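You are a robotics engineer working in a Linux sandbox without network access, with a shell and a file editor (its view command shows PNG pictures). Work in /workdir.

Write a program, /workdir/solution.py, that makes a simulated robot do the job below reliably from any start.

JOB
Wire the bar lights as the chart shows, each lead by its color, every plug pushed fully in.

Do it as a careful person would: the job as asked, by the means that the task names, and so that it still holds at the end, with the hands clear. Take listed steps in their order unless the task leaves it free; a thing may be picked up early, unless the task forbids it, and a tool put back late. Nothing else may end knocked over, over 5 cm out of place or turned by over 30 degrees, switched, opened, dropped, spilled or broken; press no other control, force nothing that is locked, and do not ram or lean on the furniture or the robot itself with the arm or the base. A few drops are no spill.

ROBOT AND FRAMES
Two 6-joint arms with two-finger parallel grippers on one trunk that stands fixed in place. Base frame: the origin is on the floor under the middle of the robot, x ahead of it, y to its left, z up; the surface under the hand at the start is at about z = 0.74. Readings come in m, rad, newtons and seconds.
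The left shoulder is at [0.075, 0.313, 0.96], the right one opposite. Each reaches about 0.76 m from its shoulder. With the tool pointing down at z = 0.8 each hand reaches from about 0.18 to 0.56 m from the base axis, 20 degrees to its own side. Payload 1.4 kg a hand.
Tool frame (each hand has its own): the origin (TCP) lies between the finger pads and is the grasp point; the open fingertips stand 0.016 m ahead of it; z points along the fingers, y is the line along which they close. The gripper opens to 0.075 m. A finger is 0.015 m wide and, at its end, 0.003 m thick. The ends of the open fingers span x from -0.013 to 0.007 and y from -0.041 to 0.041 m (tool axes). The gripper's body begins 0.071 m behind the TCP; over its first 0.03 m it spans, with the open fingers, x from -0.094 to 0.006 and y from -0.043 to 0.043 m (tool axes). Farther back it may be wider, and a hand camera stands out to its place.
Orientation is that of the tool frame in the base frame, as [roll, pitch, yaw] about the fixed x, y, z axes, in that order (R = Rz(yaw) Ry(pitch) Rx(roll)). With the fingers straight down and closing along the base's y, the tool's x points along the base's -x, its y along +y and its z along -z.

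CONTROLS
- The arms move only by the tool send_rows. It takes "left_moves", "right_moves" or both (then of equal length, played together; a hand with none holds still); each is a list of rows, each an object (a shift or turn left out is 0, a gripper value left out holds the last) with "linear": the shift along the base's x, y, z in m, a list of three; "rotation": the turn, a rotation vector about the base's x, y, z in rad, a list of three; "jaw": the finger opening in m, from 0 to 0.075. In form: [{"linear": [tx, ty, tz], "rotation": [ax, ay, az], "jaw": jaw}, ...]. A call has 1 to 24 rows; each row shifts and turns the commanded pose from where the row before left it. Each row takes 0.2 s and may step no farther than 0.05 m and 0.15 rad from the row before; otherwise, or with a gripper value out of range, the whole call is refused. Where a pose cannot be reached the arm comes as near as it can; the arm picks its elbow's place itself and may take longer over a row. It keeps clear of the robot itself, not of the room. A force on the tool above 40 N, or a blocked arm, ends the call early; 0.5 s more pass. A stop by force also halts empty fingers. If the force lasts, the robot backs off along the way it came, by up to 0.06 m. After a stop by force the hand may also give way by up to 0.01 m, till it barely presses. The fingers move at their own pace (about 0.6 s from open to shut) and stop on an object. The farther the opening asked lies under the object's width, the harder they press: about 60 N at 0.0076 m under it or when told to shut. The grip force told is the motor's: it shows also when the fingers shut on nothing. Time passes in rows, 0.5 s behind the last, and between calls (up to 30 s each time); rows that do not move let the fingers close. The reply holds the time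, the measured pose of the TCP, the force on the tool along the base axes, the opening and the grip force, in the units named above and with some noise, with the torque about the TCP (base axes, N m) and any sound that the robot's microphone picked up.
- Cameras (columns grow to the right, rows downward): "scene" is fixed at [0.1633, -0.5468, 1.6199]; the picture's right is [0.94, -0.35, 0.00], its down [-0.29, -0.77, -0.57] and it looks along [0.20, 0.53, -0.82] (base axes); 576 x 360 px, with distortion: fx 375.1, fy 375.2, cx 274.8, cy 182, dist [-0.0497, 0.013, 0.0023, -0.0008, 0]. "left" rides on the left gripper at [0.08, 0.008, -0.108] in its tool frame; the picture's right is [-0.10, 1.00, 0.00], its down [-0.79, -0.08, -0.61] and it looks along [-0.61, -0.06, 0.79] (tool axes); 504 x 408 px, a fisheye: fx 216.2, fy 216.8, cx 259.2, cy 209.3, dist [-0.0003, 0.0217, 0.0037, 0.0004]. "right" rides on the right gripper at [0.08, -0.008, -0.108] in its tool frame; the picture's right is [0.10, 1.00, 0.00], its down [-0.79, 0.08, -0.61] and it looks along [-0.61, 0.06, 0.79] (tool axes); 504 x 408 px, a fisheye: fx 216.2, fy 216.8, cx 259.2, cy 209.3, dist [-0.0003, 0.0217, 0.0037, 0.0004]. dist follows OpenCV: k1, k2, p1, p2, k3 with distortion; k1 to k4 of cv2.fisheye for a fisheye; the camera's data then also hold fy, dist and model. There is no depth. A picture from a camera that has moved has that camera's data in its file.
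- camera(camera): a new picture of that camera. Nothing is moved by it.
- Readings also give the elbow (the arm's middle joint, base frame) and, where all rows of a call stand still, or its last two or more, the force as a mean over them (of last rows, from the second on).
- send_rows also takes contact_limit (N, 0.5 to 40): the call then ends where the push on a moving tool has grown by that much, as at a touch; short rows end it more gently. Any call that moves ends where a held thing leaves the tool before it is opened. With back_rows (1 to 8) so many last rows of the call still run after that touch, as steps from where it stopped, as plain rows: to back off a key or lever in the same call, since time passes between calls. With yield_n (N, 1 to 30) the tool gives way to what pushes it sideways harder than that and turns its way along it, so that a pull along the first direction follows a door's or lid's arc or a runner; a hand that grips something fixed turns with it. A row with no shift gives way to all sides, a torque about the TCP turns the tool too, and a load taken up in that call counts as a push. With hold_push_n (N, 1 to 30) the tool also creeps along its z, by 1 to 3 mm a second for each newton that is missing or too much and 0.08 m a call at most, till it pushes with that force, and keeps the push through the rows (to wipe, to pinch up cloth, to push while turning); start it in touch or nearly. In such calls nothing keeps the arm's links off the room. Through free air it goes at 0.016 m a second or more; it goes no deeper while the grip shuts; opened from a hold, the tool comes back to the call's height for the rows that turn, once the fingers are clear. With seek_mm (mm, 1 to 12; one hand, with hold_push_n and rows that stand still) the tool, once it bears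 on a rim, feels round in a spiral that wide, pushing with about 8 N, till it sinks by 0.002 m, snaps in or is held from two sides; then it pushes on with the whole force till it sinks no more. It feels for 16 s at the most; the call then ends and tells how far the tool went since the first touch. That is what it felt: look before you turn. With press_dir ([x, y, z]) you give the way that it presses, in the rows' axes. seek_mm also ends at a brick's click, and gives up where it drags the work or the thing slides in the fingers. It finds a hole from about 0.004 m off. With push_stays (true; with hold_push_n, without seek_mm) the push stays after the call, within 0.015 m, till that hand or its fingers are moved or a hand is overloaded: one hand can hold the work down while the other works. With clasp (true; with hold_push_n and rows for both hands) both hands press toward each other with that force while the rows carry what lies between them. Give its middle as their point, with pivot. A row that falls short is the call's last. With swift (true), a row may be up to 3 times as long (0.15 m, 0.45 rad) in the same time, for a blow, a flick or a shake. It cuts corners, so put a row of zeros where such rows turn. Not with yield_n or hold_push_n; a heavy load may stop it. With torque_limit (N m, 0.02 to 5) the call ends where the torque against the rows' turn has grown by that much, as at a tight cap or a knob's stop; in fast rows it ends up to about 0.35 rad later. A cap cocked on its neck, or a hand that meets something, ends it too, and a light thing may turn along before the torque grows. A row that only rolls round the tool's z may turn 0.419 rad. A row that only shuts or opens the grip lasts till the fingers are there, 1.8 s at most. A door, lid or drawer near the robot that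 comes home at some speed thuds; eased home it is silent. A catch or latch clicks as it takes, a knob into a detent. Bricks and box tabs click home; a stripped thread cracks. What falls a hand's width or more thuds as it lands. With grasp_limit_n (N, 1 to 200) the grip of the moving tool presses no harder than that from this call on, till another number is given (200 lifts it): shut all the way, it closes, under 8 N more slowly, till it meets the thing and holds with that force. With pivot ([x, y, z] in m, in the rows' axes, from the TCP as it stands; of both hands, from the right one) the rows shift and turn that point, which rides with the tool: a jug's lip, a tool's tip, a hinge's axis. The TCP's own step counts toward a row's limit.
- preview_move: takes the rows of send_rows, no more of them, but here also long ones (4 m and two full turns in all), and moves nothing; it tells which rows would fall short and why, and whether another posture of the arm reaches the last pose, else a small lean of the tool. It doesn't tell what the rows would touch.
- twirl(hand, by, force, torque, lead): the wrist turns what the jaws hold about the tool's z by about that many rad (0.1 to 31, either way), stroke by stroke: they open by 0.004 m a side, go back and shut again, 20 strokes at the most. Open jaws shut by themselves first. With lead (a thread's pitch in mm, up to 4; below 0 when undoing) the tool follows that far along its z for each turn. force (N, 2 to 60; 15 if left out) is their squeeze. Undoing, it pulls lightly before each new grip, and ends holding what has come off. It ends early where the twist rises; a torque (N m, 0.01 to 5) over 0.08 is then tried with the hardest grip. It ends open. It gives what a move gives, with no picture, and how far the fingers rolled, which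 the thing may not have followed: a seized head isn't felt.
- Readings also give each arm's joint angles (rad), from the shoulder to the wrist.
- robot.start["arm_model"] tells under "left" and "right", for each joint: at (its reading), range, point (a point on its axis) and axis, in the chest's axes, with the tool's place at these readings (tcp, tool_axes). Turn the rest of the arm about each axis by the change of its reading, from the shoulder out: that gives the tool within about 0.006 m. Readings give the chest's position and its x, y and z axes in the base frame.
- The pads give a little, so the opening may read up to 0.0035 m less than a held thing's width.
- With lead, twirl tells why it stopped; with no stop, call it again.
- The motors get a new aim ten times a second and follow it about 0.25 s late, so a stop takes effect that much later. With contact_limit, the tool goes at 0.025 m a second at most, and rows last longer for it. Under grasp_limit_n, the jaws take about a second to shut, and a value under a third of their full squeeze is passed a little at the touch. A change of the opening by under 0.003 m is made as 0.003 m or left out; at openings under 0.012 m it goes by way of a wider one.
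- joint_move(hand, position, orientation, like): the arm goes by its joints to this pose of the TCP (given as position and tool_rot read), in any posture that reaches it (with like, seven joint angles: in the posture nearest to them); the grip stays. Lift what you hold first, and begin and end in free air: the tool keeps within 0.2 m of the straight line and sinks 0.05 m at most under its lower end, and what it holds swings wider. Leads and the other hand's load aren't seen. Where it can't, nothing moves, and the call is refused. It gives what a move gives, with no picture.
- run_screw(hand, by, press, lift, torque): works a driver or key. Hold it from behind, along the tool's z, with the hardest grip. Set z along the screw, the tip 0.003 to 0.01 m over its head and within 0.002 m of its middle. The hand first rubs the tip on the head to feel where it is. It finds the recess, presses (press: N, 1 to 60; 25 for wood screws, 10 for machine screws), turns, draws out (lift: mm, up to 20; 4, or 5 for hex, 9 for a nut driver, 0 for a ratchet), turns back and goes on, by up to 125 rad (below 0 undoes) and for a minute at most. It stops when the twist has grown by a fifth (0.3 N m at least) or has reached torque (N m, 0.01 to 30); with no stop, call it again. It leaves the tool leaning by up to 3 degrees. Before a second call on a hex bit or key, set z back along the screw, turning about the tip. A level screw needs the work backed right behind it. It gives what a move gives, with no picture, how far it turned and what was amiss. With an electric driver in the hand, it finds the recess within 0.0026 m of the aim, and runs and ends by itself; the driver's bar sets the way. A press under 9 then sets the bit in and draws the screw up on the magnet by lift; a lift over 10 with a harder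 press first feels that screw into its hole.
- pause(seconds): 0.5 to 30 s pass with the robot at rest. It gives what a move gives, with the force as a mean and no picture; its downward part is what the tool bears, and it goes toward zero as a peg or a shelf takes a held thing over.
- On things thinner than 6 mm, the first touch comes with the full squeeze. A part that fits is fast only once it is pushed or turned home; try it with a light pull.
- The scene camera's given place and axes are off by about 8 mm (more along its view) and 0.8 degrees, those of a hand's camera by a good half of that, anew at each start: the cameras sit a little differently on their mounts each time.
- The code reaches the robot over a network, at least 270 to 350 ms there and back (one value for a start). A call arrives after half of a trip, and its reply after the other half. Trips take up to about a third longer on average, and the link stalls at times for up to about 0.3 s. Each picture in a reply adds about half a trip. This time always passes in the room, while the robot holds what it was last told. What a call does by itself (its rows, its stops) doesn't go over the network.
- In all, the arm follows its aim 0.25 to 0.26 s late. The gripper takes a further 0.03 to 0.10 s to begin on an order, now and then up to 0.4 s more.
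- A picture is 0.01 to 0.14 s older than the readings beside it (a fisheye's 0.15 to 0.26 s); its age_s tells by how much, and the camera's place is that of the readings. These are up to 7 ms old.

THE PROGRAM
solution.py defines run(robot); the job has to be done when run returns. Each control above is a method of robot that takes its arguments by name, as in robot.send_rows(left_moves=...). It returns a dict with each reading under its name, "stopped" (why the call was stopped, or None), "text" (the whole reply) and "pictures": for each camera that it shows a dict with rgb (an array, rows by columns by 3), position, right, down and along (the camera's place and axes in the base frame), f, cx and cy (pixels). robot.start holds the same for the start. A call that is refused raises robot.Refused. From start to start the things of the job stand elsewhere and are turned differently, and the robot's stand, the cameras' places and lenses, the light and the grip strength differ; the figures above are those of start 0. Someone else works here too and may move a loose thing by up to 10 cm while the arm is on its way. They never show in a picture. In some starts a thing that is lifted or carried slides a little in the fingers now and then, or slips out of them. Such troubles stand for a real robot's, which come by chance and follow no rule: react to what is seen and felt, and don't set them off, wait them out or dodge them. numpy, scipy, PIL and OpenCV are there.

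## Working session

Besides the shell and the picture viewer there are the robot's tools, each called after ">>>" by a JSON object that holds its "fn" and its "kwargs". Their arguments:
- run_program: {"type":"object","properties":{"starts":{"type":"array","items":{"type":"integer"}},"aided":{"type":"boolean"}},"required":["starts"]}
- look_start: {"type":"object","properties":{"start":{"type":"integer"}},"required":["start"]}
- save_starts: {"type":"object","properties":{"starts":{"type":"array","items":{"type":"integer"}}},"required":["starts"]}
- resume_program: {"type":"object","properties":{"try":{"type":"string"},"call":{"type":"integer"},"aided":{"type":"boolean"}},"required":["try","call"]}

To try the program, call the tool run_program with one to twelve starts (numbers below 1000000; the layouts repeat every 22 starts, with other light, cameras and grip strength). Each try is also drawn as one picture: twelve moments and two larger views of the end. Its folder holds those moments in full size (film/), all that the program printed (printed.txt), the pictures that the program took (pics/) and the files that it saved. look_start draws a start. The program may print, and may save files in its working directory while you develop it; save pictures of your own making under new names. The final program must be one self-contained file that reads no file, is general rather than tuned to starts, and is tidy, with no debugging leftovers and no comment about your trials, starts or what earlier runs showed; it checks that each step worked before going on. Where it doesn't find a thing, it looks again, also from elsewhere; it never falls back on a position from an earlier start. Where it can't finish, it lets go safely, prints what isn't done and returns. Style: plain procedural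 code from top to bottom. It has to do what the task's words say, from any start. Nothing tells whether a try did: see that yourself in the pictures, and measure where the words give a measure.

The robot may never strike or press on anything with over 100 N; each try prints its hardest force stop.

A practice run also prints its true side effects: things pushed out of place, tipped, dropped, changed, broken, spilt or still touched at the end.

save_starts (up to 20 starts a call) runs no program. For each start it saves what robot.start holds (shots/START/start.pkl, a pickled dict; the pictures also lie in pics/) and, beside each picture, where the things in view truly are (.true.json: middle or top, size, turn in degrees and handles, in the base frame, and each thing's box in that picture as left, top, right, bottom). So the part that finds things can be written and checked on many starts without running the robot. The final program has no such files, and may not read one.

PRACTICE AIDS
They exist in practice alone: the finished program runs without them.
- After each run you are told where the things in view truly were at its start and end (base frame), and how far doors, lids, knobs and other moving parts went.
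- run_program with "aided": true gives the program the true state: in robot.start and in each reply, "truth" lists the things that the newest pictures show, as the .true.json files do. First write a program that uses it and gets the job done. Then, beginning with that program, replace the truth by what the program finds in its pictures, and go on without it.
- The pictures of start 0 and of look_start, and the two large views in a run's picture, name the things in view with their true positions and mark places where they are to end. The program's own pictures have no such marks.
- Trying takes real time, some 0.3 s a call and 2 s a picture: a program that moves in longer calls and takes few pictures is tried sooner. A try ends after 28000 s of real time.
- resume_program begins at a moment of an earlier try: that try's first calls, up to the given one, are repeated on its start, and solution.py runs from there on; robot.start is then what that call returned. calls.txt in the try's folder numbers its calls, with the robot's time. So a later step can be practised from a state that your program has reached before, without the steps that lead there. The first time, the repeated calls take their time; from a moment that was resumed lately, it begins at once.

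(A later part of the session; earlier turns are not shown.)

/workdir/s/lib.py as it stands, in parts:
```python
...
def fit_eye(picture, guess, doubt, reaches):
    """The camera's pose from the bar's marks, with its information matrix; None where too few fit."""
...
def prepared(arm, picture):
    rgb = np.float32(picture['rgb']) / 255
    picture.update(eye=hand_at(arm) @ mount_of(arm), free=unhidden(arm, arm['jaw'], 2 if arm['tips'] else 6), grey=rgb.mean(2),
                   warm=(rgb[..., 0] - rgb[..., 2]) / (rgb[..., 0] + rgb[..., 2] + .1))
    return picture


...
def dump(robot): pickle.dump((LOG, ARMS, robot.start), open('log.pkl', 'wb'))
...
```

>>> {"fn": "run_program", "kwargs": {"starts": [1,2,4,5,9,15], "aided": true}}

```text
start 1: the program ran to its end; ended at 232 s after 110 calls; force stops 0; side effects: none; picture: runs/019_start1/film.png
truly, at the start (base frame, m): black lead middle [0.407, 0.138, 0.743]; black plug middle [0.469, 0.32, 0.746], turned 37.0 degrees; black plug middle [0.354, -0.046, 0.746], turned 9.0 degrees; yellow lead middle [0.348, -0.023, 0.743]; yellow plug middle [0.319, 0.166, 0.746], turned 22.0 degrees; yellow plug middle [0.383, -0.211, 0.746], turned 98.0 degrees; green lead middle [0.549, -0.008, 0.743]; green plug middle [0.55, 0.184, 0.746], turned 13.0 degrees; green plug middle [0.55, -0.199, 0.746], turned 14.0 degrees; red lead middle [0.566, -0.127, 0.743]; red plug middle [0.566, 0.064, 0.746], turned -32.0 degrees; red plug middle [0.566, -0.319, 0.746], turned -26.0 degrees; blue lead middle [0.619, -0.001, 0.743]; blue plug middle [0.62, 0.191, 0.746], turned -53.0 degrees; blue plug middle [0.619, -0.192, 0.746], turned -18.0 degrees; main breaker middle [0.35, 0.47, 0.774], turned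 -90.0 degrees
truly, at the end (base frame, m): black lead middle [0.407, 0.138, 0.743]; black plug middle [0.469, 0.32, 0.746], turned 37.0 degrees; black plug middle [0.354, -0.046, 0.746], turned 9.0 degrees; yellow lead middle [0.348, -0.023, 0.743]; yellow plug middle [0.383, -0.211, 0.746], turned 98.0 degrees; green lead middle [0.549, -0.008, 0.743]; green plug middle [0.55, 0.184, 0.746], turned 13.0 degrees; green plug middle [0.55, -0.199, 0.746], turned 14.0 degrees; red lead middle [0.566, -0.127, 0.743]; red plug middle [0.566, 0.064, 0.746], turned -32.0 degrees; red plug middle [0.566, -0.319, 0.746], turned -26.0 degrees; blue lead middle [0.619, -0.001, 0.743]; blue plug middle [0.62, 0.191, 0.746], turned -53.0 degrees; blue plug middle [0.619, -0.192, 0.746], turned -18.0 degrees; hinge carton middle [0.585, -0.51, 0.753], turned 6.0 degrees; brown mailer left inner wall middle [0.403, -0.529, 0.741], turned to 0.0 degrees (shut 90.0, open 0.0)
truly, parts that move: brown mailer left front ear turns from 90 (shut) to 0 (open) degrees: -0 at the start, -0 to -0 on the way, -0 at the end; brown mailer left inner wall turns from 90 (shut) to 0 (open) degrees: 0 at the start, 0 to 0 on the way, 0 at the end
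view [29.  16.1 -0.8  0.2 -3.1  0.2] 32
view [-11.1   0.4  -6.    0.3  -2.9  -0. ] 30
view [-3.3  0.5 -2.2  0.5 -1.1  0.2] 19
view [ 0.8  0.  -4.7 -0.  -0.3  0.5] 19
view [-1.3 -0.6 -5.7  0.3 -1.7 -0. ] 27
view [-1.3  2.3 -3.3  1.1 -0.7  0. ] 22
view [ 4.4  1.   2.5 -0.2  1.1 -0.3] 31
view [-2.2  1.1 -1.   0.1 -0.7  0.1] 23
view [-3.5  1.1 -6.2 -0.  -2.1 -0.1] 21
view [ 1.   1.5  0.2 -0.3  0.4 -0. ] 17
view [ 1.   1.8  3.8 -1.1  0.8 -0.6] 18
view [-4.1  0.7 -5.2  0.1 -1.6 -0. ] 26
errors [  2.7  14.6   5.3 -49.   21.3   1.5   0.1   0.5  -2.5   1.3  -4.2   3.   26.4  18.4   8.   -3.1   0.3   0.   -1.3  -1.6  -0.2]
True
[ 3.7 -2.8  3.8] [-1.4  0.7  1. ] [-2.4  1.2 -2.5] [ 1.   0.6 -0.2]
[ 1.4  0.2 -0.1] [0.6 0.2 0.2] [0.1 0.4 1.1] [-0.2  0.4  0.3]
[ 1.8 -0.1  1.1] [-3.1  3.2 -3.2] [ 0.9 -1.9  1.4] [-0.9  0.2 -0.3]
view [36.8 10.5  0.3 -1.   1.4  4. ] 33
view [ 2.9 -5.3 -1.3 -1.4  0.5  3.9] 28
view [-0.6 -1.3  3.1  0.7  0.1 -0.2] 18
view [-1.4 -3.  -6.   0.6 -1.1  0. ] 23
view [ 0.5  0.1 -4.7 -0.5 -1.1  0.1] 30
view [ 1.9 -3.9 -3.6 -0.7 -0.5  0.3] 20
view [ 3.6  2.2  4.  -0.3  1.1 -0. ] 27
view [-3.4 -0.1 -1.1 -0.1 -0.9 -0.2] 21
view [-3.4  0.4 -8.4 -0.2 -2.9 -0.2] 19
view [-3.7  0.2 -3.8 -0.2 -1.3 -0.2] 29
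view [-4.2 -0.1 -4.6 -0.2 -1.3  0. ] 33
errors [ -9.9  16.9  -1.4  15.1 -20.  -76.5   1.9   1.8   0.5  -6.7  -2.4  -1.6  40.7  20.6   4.6  -2.8  -0.4  -0.5  -1.1  -1.6   1.2]
True
[ 1.6 -0.   0.5] [-0.   0.9  0.4] [-0.9  0.6 -0.7] [ 0.2 -0.4  0.4]
[2.4 0.9 0.2] [-1.5 -1.1 -0.8] [ 0.3 -0.   0.7] [-1.3 -0.6 -0.3]
[2.3 0.3 0.9] [1.9 0.7 1. ] [-0.8 -0.9  0.9] [-1.3 -0.3 -0. ]
('right', 0.7, np.float64(0.78), np.int64(231)) [ -27.7 -153.3   98.7] [ 20.9   7.8 -36.7] [-1.6  0.7  1.3] 0.0
('left', 0.8, np.float64(0.57), np.int64(137)) [-30.5 101.6  98.7] [ -4.    1.4 -99.2] [-3.3  2.1  0.8] 0.0
('left', 0.8, np.float64(0.44), np.int64(83)) [ 81.  348.3 126.6] [-0.2 -8.3 86. ] [-1.1 -0.4  0.8] 0.0
('right', 0.6, np.float64(0.3), np.int64(22)) [ 132.1 -196.2  101.8] [ 15.4 -22.7   2.2] [-5.6 -0.7  0.7] 0.0
('right', 0.8, np.float64(0.26), np.int64(13)) [ 44.3 -20.2 114.6] [ -4.7 -12.9  75.1] [-8.7 -4.9 -1.8] 0.0
('right', 0.5, np.float64(0.23), np.int64(8)) [  16.2 -346.6  132.4] [ -5.9 -19.3 -76. ] [ 4.2 -0.1  0.1] 0.0

start 2: the program ran to its end; ended at 239 s after 109 calls; force stops 0; side effects: none; picture: runs/019_start2/film.png
truly, at the start (base frame, m): black lead middle [0.375, 0.094, 0.743]; black plug middle [0.357, 0.285, 0.746], turned -25.0 degrees; black plug middle [0.394, -0.097, 0.746], turned -3.0 degrees; yellow lead middle [0.446, -0.012, 0.743]; yellow plug middle [0.486, 0.175, 0.746], turned -51.0 degrees; yellow plug middle [0.407, -0.2, 0.746], turned -70.0 degrees; green lead middle [0.651, 0.108, 0.743]; green plug middle [0.664, 0.299, 0.746], turned -35.0 degrees; green plug middle [0.638, -0.083, 0.746], turned -13.0 degrees; red lead middle [0.594, -0.041, 0.743]; red plug middle [0.603, -0.232, 0.746], turned -24.0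 degrees; blue lead middle [0.679, 0.03, 0.743]; blue plug middle [0.679, 0.222, 0.746], turned -54.0 degrees; blue plug middle [0.679, -0.162, 0.746], turned -28.0 degrees; brown mailer left front ear middle [0.377, -0.543, 0.741], turned to -0.0 degrees (shut 90.0, open 0.0); brown mailer left inner wall middle [0.453, -0.479, 0.741], turned to 0.0 degrees (shut 90.0, open 0.0)
truly, at the end (base frame, m): black lead middle [0.375, 0.094, 0.743]; black plug middle [0.357, 0.285, 0.746], turned -25.0 degrees; black plug middle [0.394, -0.097, 0.746], turned -3.0 degrees; yellow lead middle [0.446, -0.012, 0.743]; yellow plug middle [0.486, 0.175, 0.746], turned -51.0 degrees; yellow plug middle [0.407, -0.2, 0.746], turned -70.0 degrees; green lead middle [0.651, 0.108, 0.743]; green plug middle [0.664, 0.299, 0.746], turned -35.0 degrees; green plug middle [0.638, -0.083, 0.746], turned -13.0 degrees; red lead middle [0.594, -0.041, 0.743]; red plug middle [0.603, -0.232, 0.746], turned -24.0 degrees; blue lead middle [0.679, 0.03, 0.743]; blue plug middle [0.679, 0.222, 0.746], turned -54.0 degrees; blue plug middle [0.679, -0.162, 0.746], turned -28.0 degrees; yellow breaker middle [0.62, 0.43, 0.774], turned -90.0 degrees; red breaker middle [0.51, 0.43, 0.774], turned -90.0 degrees
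truly, parts that move: brown mailer left front ear turns from 90 (shut) to 0 (open) degrees: -0 at the start, -0 to -0 on the way, -0 at the end; brown mailer left inner wall turns from 90 (shut) to 0 (open) degrees: 0 at the start, 0 to 0 on the way, 0 at the end
view [-10.  -31.1   2.7   2.    0.7   0.8] 31
view [ -4.3 -11.3   4.1   1.1   1.2   0.5] 32
view [ 0.5 -4.6  7.5  0.4  1.6  0.2] 21
view [ 3.   1.2 -2.7  0.2 -0.2  0.1] 22
view [ 0.  -0.2 -5.6  0.2 -1.6 -0.1] 28
view [-1.5 -0.7 -3.1  0.6 -1.3  0.1] 24
view [ 4.9  0.8  3.3 -0.1  1.5 -0. ] 30
view [-1.1  0.1 -0.9 -0.1 -0.5 -0.1] 25
view [-3.3 -0.7 -4.9  0.1 -1.9  0.2] 22
view [ 2.5  2.6  1.5 -0.4  0.9 -0.1] 18
view [ 1.6  2.   4.3 -0.9  0.8 -0.4] 17
view [-2.5  0.2 -2.8  0.1 -1.1  0.1] 27
errors [ -0.4   1.    6.8  37.4  24.3   4.1  -3.4  -2.5  -3.5   5.9  -5.5  -2.   -4.6 -34.2   0.   -2.8  -0.1  -0.1  -0.5  -1.4   0.2]
True
[-0.5 -0.1 -0.7] [0.8 0.8 1.1] [ 0.9 -0.4  1.5] [0.2 0.1 1.2]
[ 0.9 -0.3  1. ] [0.5 0.2 0. ] [-3.4  2.3 -1.9] [ 2.9 -0.5  0.6]
[ 0.2 -0.3 -2.2] [ 1.2 -0.4  1.6] [-0.2  0.8  0.6] [ 0.9 -0.5  0.9]
view [-18.2 -23.   -6.2   0.5  -4.6   0.5] 30
view [-14.2   2.8  -5.4  -0.1  -4.5   0.4] 34
view [ -8.9  -3.6 -18.4   0.3  -3.2   0.7] 22
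view [-0.6  0.1 -2.7 -0.4 -0.7 -0.1] 29
view [ 1.5  0.6 -2.4  0.  -0.6  0.3] 23
view [ 8.3  0.5  6.6  0.1  2.  -0. ] 24
view [ 1.2  0.3  2.4  0.   0.2 -0. ] 25
view [-2.6  0.2 -6.3 -0.1 -2.1 -0.2] 19
view [ 0.9  0.9  1.7 -0.   0.5 -0.1] 29
view [-1.2  0.2 -1.2 -0.2 -0.5 -0.1] 33
errors [  3.2   4.3   1.3 -69.5  29.8 -10.1  -2.4   3.    3.5  -4.   -5.1  -6.  -31.6 -28.5   3.9  -2.6  -0.7  -0.5   0.5  -1.9  -0.2]
True
[ 0.2 -1.6 -0.5] [0.3 1.3 0.7] [-1.1  0.3  0.3] [-0.9 -0.6  0.5]
[1.7 0.5 0.2] [-0.4 -0.7  1.2] [ 0.4 -0.2  1.4] [-1.2 -1.1 -1.2]
[ 0.9  0.5 -1.9] [ 0.6 -0.6  1.9] [-0.1 -0.4  1.6] [0.8 0.7 1. ]
('right', 0.7, np.float64(0.8), np.int64(220)) [  57.4 -236.6  132.6] [ 11.7   5.3 -94.2] [0.2 0.2 0.3] 0.0
('left', 1.2, np.float64(0.58), np.int64(130)) [-42.3 204.7  91.1] [-0.1  4.8 28.9] [-4.8 -0.2 -0.7] 0.0
('left', 1.0, np.float64(0.45), np.int64(71)) [ 36.  -27.5 111.4] [ 22.8  -2.4 -87.1] [-6.3  4.9 -1.4] 0.0
('left', 0.6, np.float64(0.35), np.int64(28)) [107.  169.7 104.9] [ 19.1 -13.6 -43.1] [ 2.8 -0.8 -0.2] 0.0
('right', 1.0, np.float64(0.25), np.int64(13)) [ -80.7 -227.    73.7] [-13.1   5.8  86.1] [ 0.3 -0.4  1.8] 0.0
('left', 0.7, np.float64(0.23), np.int64(6)) [ 67.4 227.9 125.8] [ 10.6   9.2 -71.7] [-6.9  2.2 -1.3] 0.0

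start 4: the program ran to its end; ended at 227 s after 110 calls; force stops 0; side effects: none; picture: runs/019_start4/film.png
truly, at the start (base frame, m): black lead middle [0.343, 0.025, 0.744]; black plug middle [0.296, 0.212, 0.746], turned 52.0 degrees; black plug middle [0.401, -0.157, 0.746], turned -69.0 degrees; yellow lead middle [0.37, -0.058, 0.743]; yellow plug middle [0.338, 0.132, 0.746], turned 66.0 degrees; yellow plug middle [0.396, -0.248, 0.746], turned -91.0 degrees; green lead middle [0.573, 0.026, 0.743]; green plug middle [0.595, 0.216, 0.746], turned -65.0 degrees; green plug middle [0.552, -0.164, 0.746], turned -55.0 degrees; red lead middle [0.595, -0.104, 0.744]; red plug middle [0.546, 0.081, 0.746], turned -76.0 degrees; red plug middle [0.642, -0.29, 0.746], turned -1.0 degrees; blue lead middle [0.614, -0.027, 0.744]; blue plug middle [0.627, 0.163, 0.746], turned 68.0 degrees; blue plug middle [0.569, -0.213, 0.746], turned -113.0 degrees; brown mailer left front ear middle [0.327, -0.593, 0.741], turned to -0.0 degrees (shut 90.0, open 0.0)
truly, at the end (base frame, m): black lead middle [0.343, 0.025, 0.744]; black plug middle [0.296, 0.212, 0.746], turned 52.0 degrees; black plug middle [0.401, -0.157, 0.746], turned -69.0 degrees; yellow lead middle [0.37, -0.058, 0.743]; yellow plug middle [0.338, 0.132, 0.746], turned 66.0 degrees; yellow plug middle [0.396, -0.248, 0.746], turned -91.0 degrees; green lead middle [0.573, 0.026, 0.743]; green plug middle [0.595, 0.216, 0.746], turned -65.0 degrees; red lead middle [0.595, -0.104, 0.744]; red plug middle [0.642, -0.29, 0.746], turned -1.0 degrees; blue lead middle [0.614, -0.027, 0.744]; blue plug middle [0.627, 0.163, 0.746], turned 68.0 degrees; blue plug middle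 [0.569, -0.213, 0.746], turned -113.0 degrees; brown mailer left front ear middle [0.327, -0.593, 0.741], turned to -0.0 degrees (shut 90.0, open 0.0); brown mailer left inner wall middle [0.403, -0.529, 0.741], turned to 0.0 degrees (shut 90.0, open 0.0); brown mailer left wall top middle [0.403, -0.557, 0.741], turned to -0.0 degrees (shut 90.0, open 0.0)
truly, parts that move: brown mailer left front ear turns from 90 (shut) to 0 (open) degrees: -0 at the start, -0 to -0 on the way, -0 at the end; brown mailer left inner wall turns from 90 (shut) to 0 (open) degrees: 0 at the start, 0 to 0 on the way, 0 at the end; brown mailer left wall top turns from 90 (shut) to 0 (open) degrees: -0 at the start, -0 to -0 on the way, -0 at the end
view [13.9 15.   6.9 -3.  -3.1  0.9] 33
view [-7.5  2.1  2.7 -2.6 -2.6  0.2] 32
view [ 2.6 12.7  1.3 -0.6 -1.   1.2] 18
view [ 7.7 -8.5  0.7  0.8  0.4  0.5] 26
view [-3.3 -0.6 -7.4  0.1 -2.  -0. ] 27
view [-2.2  0.8 -4.   0.5 -1.5  0.3] 20
view [ 7.3  1.6  3.3 -0.1  1.8 -0.3] 30
view [ 3.4  1.3  3.  -0.1  0.6 -0.1] 23
view [-3.7  0.3 -6.3  0.2 -2.1 -0. ] 21
view [ 1.3  2.2  1.3 -0.3  0.4 -0.1] 15
view [ 1.2  2.   3.9 -0.8  0.8 -0.6] 17
view [-3.7  0.5 -4.1 -0.  -1.4  0. ] 27
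errors [ -8.   12.7  -3.5 -62.2 -21.2  20.4   8.2  -0.6 -13.3   1.   -5.3   0.2  20.2  22.5   6.3  -2.7   0.2  -0.2  -1.8  -1.    0.4]
True
[ 1.2 -2.2  2.1] [-0.8 -0.8 -0.4] [-2.7  1.3 -2.1] [-2.4  1.6 -1.7]
[ 1.4 -1.6  1.1] [-0.9  1.7  0.2] [ 3.1 -0.2  1.8] [1.5 0.7 1. ]
[ 2.2 -1.4  0.8] [-1.2  2.1 -0.4] [-0.4  0.7 -0. ] [ 0.3 -1.8  1. ]
view [41.5 19.4 -8.2  0.6  0.5  1. ] 34
view [ -1.9  -3.8 -10.2   0.4  -1.1   1.3] 31
view [-6.9  2.3  0.7  0.6 -0.4 -0.2] 18
view [-2.9 -4.  -6.8  0.5 -1.2  0.1] 24
view [-1.2 -0.8 -3.9 -0.3 -1.1  0. ] 31
view [ 1.6 -1.5 -3.7 -0.4 -0.7  0.2] 22
view [ 4.9  1.8  4.7 -0.2  1.3  0. ] 28
view [-2.1 -1.   0.5 -0.2 -0.4 -0.2] 25
view [-4.3  0.2 -8.7 -0.1 -3.3 -0.1] 14
view [ 2.8  0.5  1.2 -0.1  0.9  0. ] 14
view [-3.4 -0.  -3.9 -0.1 -1.4 -0.2] 30
view [-4.  -0.1 -4.5 -0.1 -1.5 -0.1] 34
errors [ -6.9  17.5 -12.   -1.  -19.1 -16.1  -1.4   2.5  11.2  -4.2  -5.8  -4.5  33.3  17.6   2.8  -2.6   0.   -0.   -1.   -1.2   0.9]
True
[0.6 2.6 2.4] [-1.  -1.6  0.3] [ 1.7 -0.  -0.8] [-1.5 -0.1  0.3]
[ 0.7 -0.4 -1.1] [1.8 0.1 1.3] [-1.8 -1.8 -1.4] [ 1.3 -0.4  1.2]
[ 0.5 -0.5 -2.5] [1.9 1.2 2.8] [-1.9 -2.7 -2.6] [1.9 0.4 2.1]
('right', 0.5, np.float64(0.78), np.int64(220)) [  -9.8 -121.7  107.4] [-13.9   3.1  82.5] [-0.5 -0.1  0.1] 0.0
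('left', 1.5, np.float64(0.58), np.int64(132)) [-58.4 219.7  74.9] [ 8.5  6.7 82.9] [-4.1  1.2  1.3] 0.0
('right', 0.7, np.float64(0.46), np.int64(85)) [  38.5 -342.   107.9] [ -0.4  -2.8 -81.2] [ 1.7 -0.5  0.9] 0.0
('right', 0.9, np.float64(0.36), np.int64(51)) [105.  -42.2 129.3] [ 16.6 -13.9 -54.4] [2.6 1.  1.1] 0.0
('left', 0.6, np.float64(0.26), np.int64(15)) [ 65.7 236.4 114.3] [ -1.1  -7.7 -83.1] [-4.5  1.8 -0.2] 0.0
('left', 0.5, np.float64(0.2), np.int64(5)) [-84.1  87.4  63.1] [19.8  0.7 63.7] [1.2 0.  1.3] 0.0

start 5: the program ran to its end; ended at 229 s after 107 calls; force stops 0; side effects: none; picture: runs/019_start5/film.png
truly, at the start (base frame, m): black lead middle [0.351, 0.101, 0.743]; black plug middle [0.389, 0.289, 0.746], turned -42.0 degrees; black plug middle [0.313, -0.087, 0.746], turned -20.0 degrees; yellow lead middle [0.381, -0.078, 0.743]; yellow plug middle [0.443, 0.103, 0.746], turned -58.0 degrees; yellow plug middle [0.318, -0.26, 0.746], turned -77.0 degrees; green lead middle [0.613, 0.08, 0.744]; green plug middle [0.636, 0.27, 0.746], turned 77.0 degrees; green plug middle [0.593, -0.11, 0.746], turned -94.0 degrees; red lead middle [0.606, -0.106, 0.743]; red plug middle [0.559, 0.081, 0.746], turned 65.0 degrees; red plug middle [0.653, -0.292, 0.746], turned 76.0 degrees; blue lead middle [0.568, -0.046, 0.743]; blue plug middle [0.536, 0.143, 0.746], turned 56.0 degrees; blue plug middle [0.616, -0.231, 0.746], turned 79.0 degrees; main breaker middle [0.35, 0.47, 0.774], turned -90.0 degrees
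truly, at the end (base frame, m): black lead middle [0.351, 0.101, 0.743]; black plug middle [0.389, 0.289, 0.746], turned -42.0 degrees; black plug middle [0.313, -0.087, 0.746], turned -20.0 degrees; yellow lead middle [0.381, -0.078, 0.743]; yellow plug middle [0.443, 0.103, 0.746], turned -58.0 degrees; yellow plug middle [0.318, -0.26, 0.746], turned -77.0 degrees; green lead middle [0.613, 0.08, 0.744]; green plug middle [0.636, 0.27, 0.746], turned 77.0 degrees; green plug middle [0.593, -0.11, 0.746], turned -94.0 degrees; red lead middle [0.606, -0.106, 0.743]; red plug middle [0.559, 0.081, 0.746], turned 65.0 degrees; red plug middle [0.653, -0.292, 0.746], turned 76.0 degrees; blue lead middle [0.568, -0.046, 0.743]; blue plug middle [0.536, 0.143, 0.746], turned 56.0 degrees; blue plug middle [0.616, -0.231, 0.746], turned 79.0 degrees; hinge carton middle [0.585, -0.51, 0.753], turned 6.0 degrees
truly, parts that move: brown mailer left front ear turns from 90 (shut) to 0 (open) degrees: -0 at the start, -0 to -0 on the way, -0 at the end; brown mailer left inner wall turns from 90 (shut) to 0 (open) degrees: 0 at the start, 0 to 0 on the way, 0 at the end
view [40.9 22.1  0.4  3.3 -0.5 -3.3] 34
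view [ 0.6 -0.3  4.1  3.6  0.8 -2.9] 29
view [-4.4 -1.2  0.5 -0.4 -0.3  0.4] 22
view [ 0.7  0.6 -5.3 -0.  -0.7  0.3] 20
view [-1.3  0.  -6.   0.1 -1.5 -0.2] 25
view [-0.1  0.4 -1.6  0.6 -0.1  0. ] 21
view [ 2.9  0.3  3.  -0.   1.1 -0.1] 33
view [-2.6 -0.1 -1.9  0.1 -0.9 -0. ] 20
view [-4.1  0.8 -6.5 -0.1 -2.6  0. ] 22
view [-1.9  0.2  1.4  0.2 -0.1  0.1] 18
view [ 0.9  1.4  3.6 -0.8  0.4 -0.4] 18
view [-2.5  0.3 -3.1  0.2 -1.1 -0. ] 25
errors [  3.1  22.5 -11.4  23.5  31.7 -64.7  -4.4  -2.3  -0.1   9.4  -6.5   1.3  39.9  14.4   4.6  -3.   -0.4  -0.5  -1.6  -0.7   0.4]
True
[ 1.1 -0.7  1.7] [-1.7 -0.1 -0.9] [-1.1 -0.2 -1. ] [ 0.2 -0.2 -0.1]
[ 0.5 -0.1 -0.2] [ 0.8 -0.9  1.1] [ 0.3 -0.   1.4] [-1.6  0.2 -0.2]
[0.9 0.4 0.2] [ 2.1 -0.3  2.9] [-0.2  0.9  0.1] [-0.8  1.6 -1.7]
view [46.  25.7 -1.4 -0.6  1.  -1.6] 36
view [-3.1  4.8 -2.7  0.  -0.3 -1. ] 32
view [-6.5  2.   1.2  0.   0.1  0. ] 17
view [-0.5 -4.5 -6.6  0.5 -1.   0.2] 23
view [-2.1 -0.1 -4.9 -0.1 -1.4  0. ] 30
view [ 2.9 -2.3 -1.5 -0.3  0.6  0.2] 22
view [ 5.6  1.2  4.2 -0.1  1.6 -0.1] 24
view [-1.5 -0.1  0.6 -0.2  0.  -0.1] 24
view [-3.2  0.8 -7.  -0.2 -2.5 -0.2] 16
view [-3.  -0.2 -3.  -0.2 -1.  -0.2] 30
view [-1.  -0.1 -0.5  0.  -0.2 -0. ] 32
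errors [ 3.3  5.6 -5.2 26.9 12.5 34.  -6.2  5.4  5.3 -5.1 -3.8 -5.4 40.6 17.6 -0.2 -2.3  0.3  0.8 -0.4 -1.   0.3]
True
[1.8 0.4 1.4] [-3.6  0.2 -1.6] [ 2.6 -0.6  1.1] [-2.1  0.3 -1.4]
[3.1 1.  0.8] [-2.3 -0.  -0.9] [1.7 2.6 2. ] [-0.8 -0.1 -1.4]
[ 1.3 -0.1 -0.3] [0.1 0.4 0.1] [0.1 0.4 0.1] [0.1 0.4 0.1]
('right', 0.6, np.float64(0.77), np.int64(207)) [ 13.2  55.5 104.5] [ -0.6   8.2 -65.2] [-2.5 -2.2  0.1] 0.0
('right', 0.6, np.float64(0.56), np.int64(94)) [  44.  -190.4  133.2] [-7.1  8.3 99. ] [-0.3 -0.3  0.6] 0.0
('left', 0.7, np.float64(0.4), np.int64(29)) [  4.9 307.2 100.7] [ 7.6 -9.9 89.2] [-4.8 -0.1 -0.5] 0.0
('left', 1.1, np.float64(0.34), np.int64(16)) [118.7  40.2 108. ] [-23.7  -2.8  48. ] [-5.4  2.5 -0.1] 0.0
('right', 0.7, np.float64(0.25), np.int64(11)) [ -66.2 -152.    60.9] [ 16.5   4.1 -47.2] [ 0.6 -0.8  2.5] 0.0
('right', 0.9, np.float64(0.23), np.int64(5)) [  43.6 -350.7  136.1] [ -4.2 -20.  -77.2] [-6.4  0.8 -0.9] 0.0

start 9: the program ran to its end; ended at 224 s after 108 calls; force stops 0; side effects: none; picture: runs/019_start9/film.png
truly, at the start (base frame, m): black lead middle [0.413, 0.131, 0.744]; black plug middle [0.36, 0.316, 0.746], turned 65.0 degrees; black plug middle [0.452, -0.057, 0.746], turned -87.0 degrees; yellow lead middle [0.437, -0.027, 0.743]; yellow plug middle [0.442, 0.165, 0.746], turned 3.0 degrees; yellow plug middle [0.433, -0.219, 0.746], turned -22.0 degrees; green lead middle [0.57, 0.095, 0.743]; green plug middle [0.598, 0.285, 0.746], turned -44.0 degrees; red lead middle [0.587, -0.032, 0.743]; red plug middle [0.57, 0.159, 0.747], turned -86.0 degrees; red plug middle [0.606, -0.223, 0.746], turned 1.0 degrees; blue lead middle [0.63, 0.15, 0.743]; blue plug middle [0.638, 0.341, 0.746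], turned -55.0 degrees; blue plug middle [0.622, -0.042, 0.746], turned -20.0 degrees; main breaker middle [0.35, 0.52, 0.774], turned -90.0 degrees; brown mailer left front ear middle [0.327, -0.543, 0.741], turned to -0.0 degrees (shut 90.0, open 0.0)
truly, at the end (base frame, m): black lead middle [0.413, 0.131, 0.744]; black plug middle [0.36, 0.316, 0.746], turned 65.0 degrees; black plug middle [0.452, -0.057, 0.746], turned -87.0 degrees; yellow lead middle [0.437, -0.027, 0.743]; yellow plug middle [0.442, 0.165, 0.746], turned 3.0 degrees; yellow plug middle [0.433, -0.219, 0.746], turned -22.0 degrees; green lead middle [0.57, 0.095, 0.743]; green plug middle [0.598, 0.285, 0.746], turned -44.0 degrees; green plug middle [0.543, -0.094, 0.746], turned -41.0 degrees; red lead middle [0.587, -0.032, 0.743]; red plug middle [0.57, 0.159, 0.747], turned -86.0 degrees; red plug middle [0.606, -0.223, 0.746], turned 1.0 degrees; blue lead middle [0.63, 0.15, 0.743]; blue plug middle [0.638, 0.341, 0.746], turned -55.0 degrees; blue plug middle [0.622, -0.042, 0.746], turned -20.0 degrees; wiring chart middle [0.744, 0.03, 0.873], turned -90.0 degrees
truly, parts that move: brown mailer left front ear turns from 90 (shut) to 0 (open) degrees: -0 at the start, -0 to -0 on the way, -0 at the end; brown mailer left inner wall turns from 90 (shut) to 0 (open) degrees: 0 at the start, 0 to 0 on the way, 0 at the end; brown mailer left wall top turns from 90 (shut) to 0 (open) degrees: -0 at the start, -0 to -0 on the way, -0 at the end
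view [ 31.  -24.2   7.8   2.5   3.5   0.3] 30
view [ 4.9 -7.   3.4  1.3  3.2 -0. ] 35
view [ 9.  11.4  0.3 -0.8  1.1 -0. ] 18
view [-0.9  0.  -1.5 -0.  -0.3  0.2] 22
view [-0.3 -0.6 -6.9  0.2 -1.9 -0. ] 26
view [-0.1  1.6 -3.5  1.  -1.2  0.3] 22
view [ 4.5 -0.3  2.5  0.1  1.1  0. ] 33
view [-1.2  1.3 -0.1  0.  -0.4  0.2] 28
view [-4.1  0.6 -7.9 -0.  -2.6 -0.1] 18
view [ 2.   2.2 -0.1 -0.5  0.6 -0.1] 19
view [-0.6  2.   3.3 -0.8 -0.  -0.4] 17
view [-5.5  0.2 -7.2  0.1 -2.2 -0. ] 22
errors [ -2.6  19.2   3.2  67.8   2.1   3.   10.   -0.2  -8.2   3.9  -4.    0.6  54.2 -30.2   4.7  -3.5  -0.8  -0.1  -0.3  -1.3  -0.6]
True
[-0.6 -0.2  0.7] [ 1.2 -0.4 -0.7] [-2.2  0.6  0.2] [ 0.9  0.9 -0.5]
[-1.  -0.3  0.8] [ 1.4 -0.8  1. ] [-0.5  1.   0.1] [ 1.7  0.3 -0.2]
[ 0.8  0.7 -0.5] [-0.1  1.2 -0.6] [ 0.2 -0.   1.4] [ 1.4 -0.4  1.9]
view [ 41.6 -35.2  -0.9  -2.3   1.3   1.4] 31
view [-2.7  3.1 -2.6 -2.  -0.6  1.2] 31
view [-2.5  4.4  4.4 -1.   0.2 -0.6] 19
view [-1.6 -2.4 -7.1  0.4 -1.2 -0. ] 22
view [-0.6  0.6 -6.  -0.2 -1.4  0. ] 24
view [ 0.  -3.2 -3.9 -0.4 -0.9  0.3] 27
view [ 3.8  3.4  4.4 -0.4  1.2 -0.1] 25
view [-1.2 -0.4  1.1 -0.2 -0.1 -0.1] 25
view [-2.5  0.1 -7.6 -0.1 -2.6 -0.1] 17
view [3.1 0.  0.4 0.  0.8 0.1] 15
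view [-4.3 -0.2 -4.5 -0.1 -1.5 -0.1] 27
view [-3.6 -0.3 -3.8 -0.1 -1.1 -0. ] 31
errors [  7.9  20.  -14.3  31.7  27.8 -25.3  -0.4  -0.8   3.6 -10.   -0.4  -0.2  40.3 -29.8   1.9  -3.1  -0.6  -0.1  -0.7  -0.4   0.3]
True
[ 0.6 -0.5  0.1] [0.5 0.2 1.2] [-0.1  0.9  0.8] [-2.3 -0.2 -1. ]
[1.5 1.1 1.7] [-2.7 -1.9 -2.5] [3.3 2.1 2.1] [-1.9 -1.2 -1.3]
[ 1.9 -1.1 -1. ] [ 1.2 -1.   1.2] [0.3 0.4 1.9] [-0.2  0.4  0.4]
('right', 1.0, np.float64(0.79), np.int64(221)) [ 16.5 -28.2 117.5] [-9.5 -4.7 84.7] [-6.7 -4.8 -0.7] 0.0
('right', 0.6, np.float64(0.61), np.int64(134)) [  10.4 -286.   124.2] [ -3.5  -9.1 -87.5] [ 1.8  1.  -1. ] 0.0
('left', 0.8, np.float64(0.42), np.int64(28)) [ 25.7 248.9 133.6] [ 2.3  0.6 76.1] [-4.5  0.6 -0.8] 0.0
('left', 0.5, np.float64(0.36), np.int64(21)) [-48.5 166.4  69.6] [-1.1  8.7 84.1] [0.9 0.  1.6] 0.0
('left', 0.4, np.float64(0.29), np.int64(11)) [ 66.4 312.3  94.5] [-15.  -11.8  98.8] [ 1.4 -0.9  1. ] 0.0
('left', 0.9, np.float64(0.27), np.int64(10)) [117.1  82.  102.6] [-10.8 -24.7  41.4] [-3.3  2.1  0.1] 0.0

start 15: the program ran to its end; ended at 241 s after 110 calls; force stops 0; side effects: none; picture: runs/019_start15/film.png
truly, at the start (base frame, m): black lead middle [0.397, -0.053, 0.743]; black plug middle [0.389, 0.137, 0.746], turned -37.0 degrees; black plug middle [0.376, -0.241, 0.746], turned -57.0 degrees; yellow lead middle [0.429, 0.076, 0.744]; yellow plug middle [0.491, 0.256, 0.746], turned -146.0 degrees; yellow plug middle [0.356, -0.1, 0.746], turned -83.0 degrees; green lead middle [0.678, 0.059, 0.743]; green plug middle [0.704, 0.25, 0.746], turned 5.0 degrees; green plug middle [0.655, -0.131, 0.746], turned 1.0 degrees; red lead middle [0.618, -0.111, 0.743]; red plug middle [0.62, 0.081, 0.746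], turned -45.0 degrees; red plug middle [0.615, -0.302, 0.746], turned -27.0 degrees; blue lead middle [0.64, -0.006, 0.743]; blue plug middle [0.633, 0.186, 0.746], turned -50.0 degrees; blue plug middle [0.647, -0.197, 0.746], turned -15.0 degrees; main breaker middle [0.4, 0.47, 0.774], turned -90.0 degrees
truly, at the end (base frame, m): black lead middle [0.397, -0.053, 0.743]; black plug middle [0.389, 0.137, 0.746], turned -37.0 degrees; black plug middle [0.376, -0.241, 0.746], turned -57.0 degrees; yellow lead middle [0.429, 0.076, 0.744]; yellow plug middle [0.491, 0.256, 0.746], turned -146.0 degrees; yellow plug middle [0.356, -0.1, 0.746], turned -83.0 degrees; green lead middle [0.678, 0.059, 0.743]; green plug middle [0.704, 0.25, 0.746], turned 5.0 degrees; green plug middle [0.655, -0.131, 0.746], turned 1.0 degrees; red lead middle [0.618, -0.111, 0.743]; red plug middle [0.62, 0.081, 0.746], turned -45.0 degrees; blue lead middle [0.64, -0.006, 0.743]; blue plug middle [0.633, 0.186, 0.746], turned -50.0 degrees; blue plug middle [0.647, -0.197, 0.746], turned -15.0 degrees; main breaker middle [0.4, 0.47, 0.774], turned -90.0 degrees; thumb nut middle [0.435, 0.57, 0.756], turned -90.0 degrees
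truly, parts that move: brown mailer left front ear turns from 90 (shut) to 0 (open) degrees: -0 at the start, -0 to -0 on the way, -0 at the end; brown mailer left inner wall turns from 90 (shut) to 0 (open) degrees: 0 at the start, 0 to 0 on the way, 0 at the end
view [-12.5  30.5   6.2   3.6   1.   -5.1] 31
view [ 5.   2.4  5.8  4.2  1.4 -4.5] 37
view [ 3.3  3.   0.4 -0.5 -0.1  0.1] 19
view [ 1.4  1.3 -2.5 -0.3 -0.2  0.3] 21
view [-1.5 -1.3 -8.   0.4 -2.2 -0. ] 27
view [-0.2  0.8 -1.9  0.9 -0.3 -0.1] 23
view [ 1.2  1.1  2.2 -0.1  0.6 -0.1] 34
view [-3.2 -0.6 -2.9  0.1 -1.2 -0.1] 24
view [-4.5  0.2 -8.   0.1 -2.7  0.1] 20
view [-1.1  1.6  0.  -0.3 -0.2 -0.2] 17
view [-0.2  2.6  4.6 -1.   0.4 -0.6] 18
view [-4.1  0.9 -5.4  0.1 -1.6 -0.1] 27
errors [  0.1  17.7   4.5  17.1  15.9 -97.5   0.8   0.5  -5.2   1.4  -1.2   2.4  -7.2  14.3   7.3  -3.3  -0.5  -0.6  -1.6  -1.1   0.4]
True
[ 0.1 -0.  -0.8] [ 0.3 -0.7 -0.2] [ 0.2 -0.2  0.6] [ 1.3 -0.5  0.1]
[1.6 0.7 0.1] [ 1.3 -0.1  1.1] [-0.3  0.6  0.2] [-1.4  0.9 -1.5]
[ 1.4  0.2 -2.8] [1.4 0.4 2.1] [-0.8 -0.2 -0.2] [-0.4 -0.7  0.7]
view [-31.1  24.4  -3.7   2.7  -4.6  -3. ] 31
view [-8.9  2.4 -6.7  2.1 -4.8 -2.3] 32
view [-6.4 -6.  -6.5  0.1 -1.5 -2.1] 15
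view [-1.3 -1.3 -3.1 -0.3  0.4 -0.2] 24
view [-2.8 -0.4 -5.5 -0.2 -1.7 -0. ] 29
view [ 0.9 -2.4 -4.1 -0.2 -0.9  0.2] 24
view [ 5.7  0.8  5.4 -0.1  1.5 -0. ] 27
view [-1.7 -0.2  0.4 -0.2 -0.4 -0.2] 22
view [ -4.2   0.8 -11.   -0.2  -3.6  -0.1] 16
view [ 3.6  0.1  2.2 -0.1  1.  -0. ] 16
view [-4.2  0.6 -5.1  0.  -1.7 -0.1] 29
view [-3.2  0.2 -3.4 -0.  -1.  -0. ] 31
errors [  3.6  20.1 -13.4 -68.8   4.6  56.1   5.1  -3.9  -3.6   3.   -8.1  -0.4 -33.1  13.3   6.9  -2.7  -0.1  -0.6  -0.2  -1.3   0.5]
True
[0.2 0.5 0.7] [-0.1  1.2  0.9] [-0.2 -0.4 -0.3] [-0.6 -0.3  0.8]
[1.3 0.1 1.4] [-4.6 -2.2 -2. ] [4.7 2.1 4.3] [-3.4 -1.  -2.2]
[ 2.1 -0.9  0.2] [ 0.3 -2.2  0.2] [-0.4 -0.9 -0.2] [1.2 0.3 1.3]
('right', 0.7, np.float64(0.79), np.int64(215)) [  16.  -109.7  118.9] [ 10.6   4.5 -81.9] [-1.3  0.5  0.6] 0.0
('left', 1.4, np.float64(0.6), np.int64(133)) [-55.7 198.9  83.3] [ 7.7  6.  82.7] [-2.8  1.   0.7] 0.0
('right', 1.1, np.float64(0.47), np.int64(82)) [  37.7 -366.3  106.7] [ 16.1  -7.3 -96.6] [-5.8  1.   0.7] 0.0
('left', 0.6, np.float64(0.36), np.int64(38)) [ 65.3 284.  109.9] [-0.8 -0.2 92.3] [-2.   1.2  0.4] 0.0
('right', 0.9, np.float64(0.3), np.int64(23)) [  71.4 -154.   109.4] [ 24.2  -3.1 -96.6] [-5.5 -1.6  0.4] 0.0
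('right', 0.6, np.float64(0.27), np.int64(16)) [-47.8 -42.6  98.5] [ -0.5  -1.5 -77.2] [1.9 0.5 0.3] 0.0
```

```bash
cd /workdir/s; cat ../mont.py; cat > ba.py <<'E'
from lib import *
import lib, glob, sys
def load(d):
    L,A,S=pickle.load(open(d+'/log.pkl','rb'));return L,A,S
def pics(d):
    L,A,S=load(d);out=[]
    for e in L:
        if e[0]=='pic':
            arm=dict(A[e[1]]);arm.update(q=e[3]['q'],slack=e[3]['slack'],jaw=float(e[3]['jaw']))
            p=prepared(arm,dict(e[2]));p['arm']=arm;p['truth']=e[4];out.append(p)
    return out,A,S
if __name__=='__main__':
    V=[]
    for d in sorted(glob.glob('../runs/019_*')):
        P,A,S=pics(d)
        for i,p in enumerate(P):
            f=fit_eye(p,p['eye'],np.array([.02]*3+[.06]*3),(8,4,2.5))
            if f: V.append(dict(d=d,i=i,name=p['arm']['name'],p=p,eye=f[0],found=p['found']))
        print(d,len(P),len(V))
        for p in P:
            for t in p['truth'] or []:
                if 'chart' in str(t.get('name',t)): print(t);break
            else: continue
            break
    pickle.dump(V,open('V.pkl','wb'))
E
python3 ba.py
```

```text
import sys,cv2,numpy as np
def mont(files,cols=3,scale=1.0,out='v/a.png',crop=None):
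    ims=[]
    for f in files:
        im=cv2.imread(f) if isinstance(f,str) else f
        if crop: im=im[crop[1]:crop[3],crop[0]:crop[2]]
        if scale!=1: im=cv2.resize(im,None,fx=scale,fy=scale,interpolation=cv2.INTER_CUBIC)
        im=im.copy()
        if isinstance(f,str): cv2.putText(im,f.split('/')[-1][:-4],(3,14),0,0.5,(255,0,255),1)
        ims.append(im)
    H=max(i.shape[0] for i in ims);W=max(i.shape[1] for i in ims)
    ims=[cv2.copyMakeBorder(i,0,H-i.shape[0],0,W-i.shape[1],0) for i in ims]
    while len(ims)%cols: ims.append(np.zeros_like(ims[0]))
    cv2.imwrite(out,np.vstack([np.hstack(ims[i:i+cols]) for i in range(0,len(ims),cols)]))
if __name__=='__main__':
    mont(sys.argv[3:],int(sys.argv[1]),float(sys.argv[2]))
../runs/019_start1 37 31
{'name': 'wiring chart', 'centre': [0.744, -0.02, 0.873], 'size': [0.42, 0.192, 0.265], 'yaw': -90.0, 'tilt': 0, 'foot_top_z': [0.74, 1.005]}
../runs/019_start15 37 63
{'name': 'wiring chart', 'centre': [0.794, -0.02, 0.873], 'size': [0.42, 0.192, 0.265], 'yaw': -90.0, 'tilt': 0, 'foot_top_z': [0.74, 1.005]}
../runs/019_start2 37 94
{'name': 'wiring chart', 'centre': [0.794, 0.03, 0.873], 'size': [0.42, 0.192, 0.265], 'yaw': -90.0, 'tilt': 0, 'foot_top_z': [0.74, 1.005]}
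../runs/019_start4 37 125
{'name': 'wiring chart', 'centre': [0.749, -0.016, 0.873], 'size': [0.42, 0.192, 0.265], 'yaw': -89.0, 'tilt': 0, 'foot_top_z': [0.74, 1.005]}
../runs/019_start5 37 156
{'name': 'wiring chart', 'centre': [0.749, -0.022, 0.873], 'size': [0.42, 0.192, 0.265], 'yaw': -90.0, 'tilt': 0, 'foot_top_z': [0.74, 1.005]}
../runs/019_start9 37 187
{'name': 'wiring chart', 'centre': [0.744, 0.03, 0.873], 'size': [0.42, 0.192, 0.265], 'yaw': -90.0, 'tilt': 0, 'foot_top_z': [0.74, 1.005]}
```

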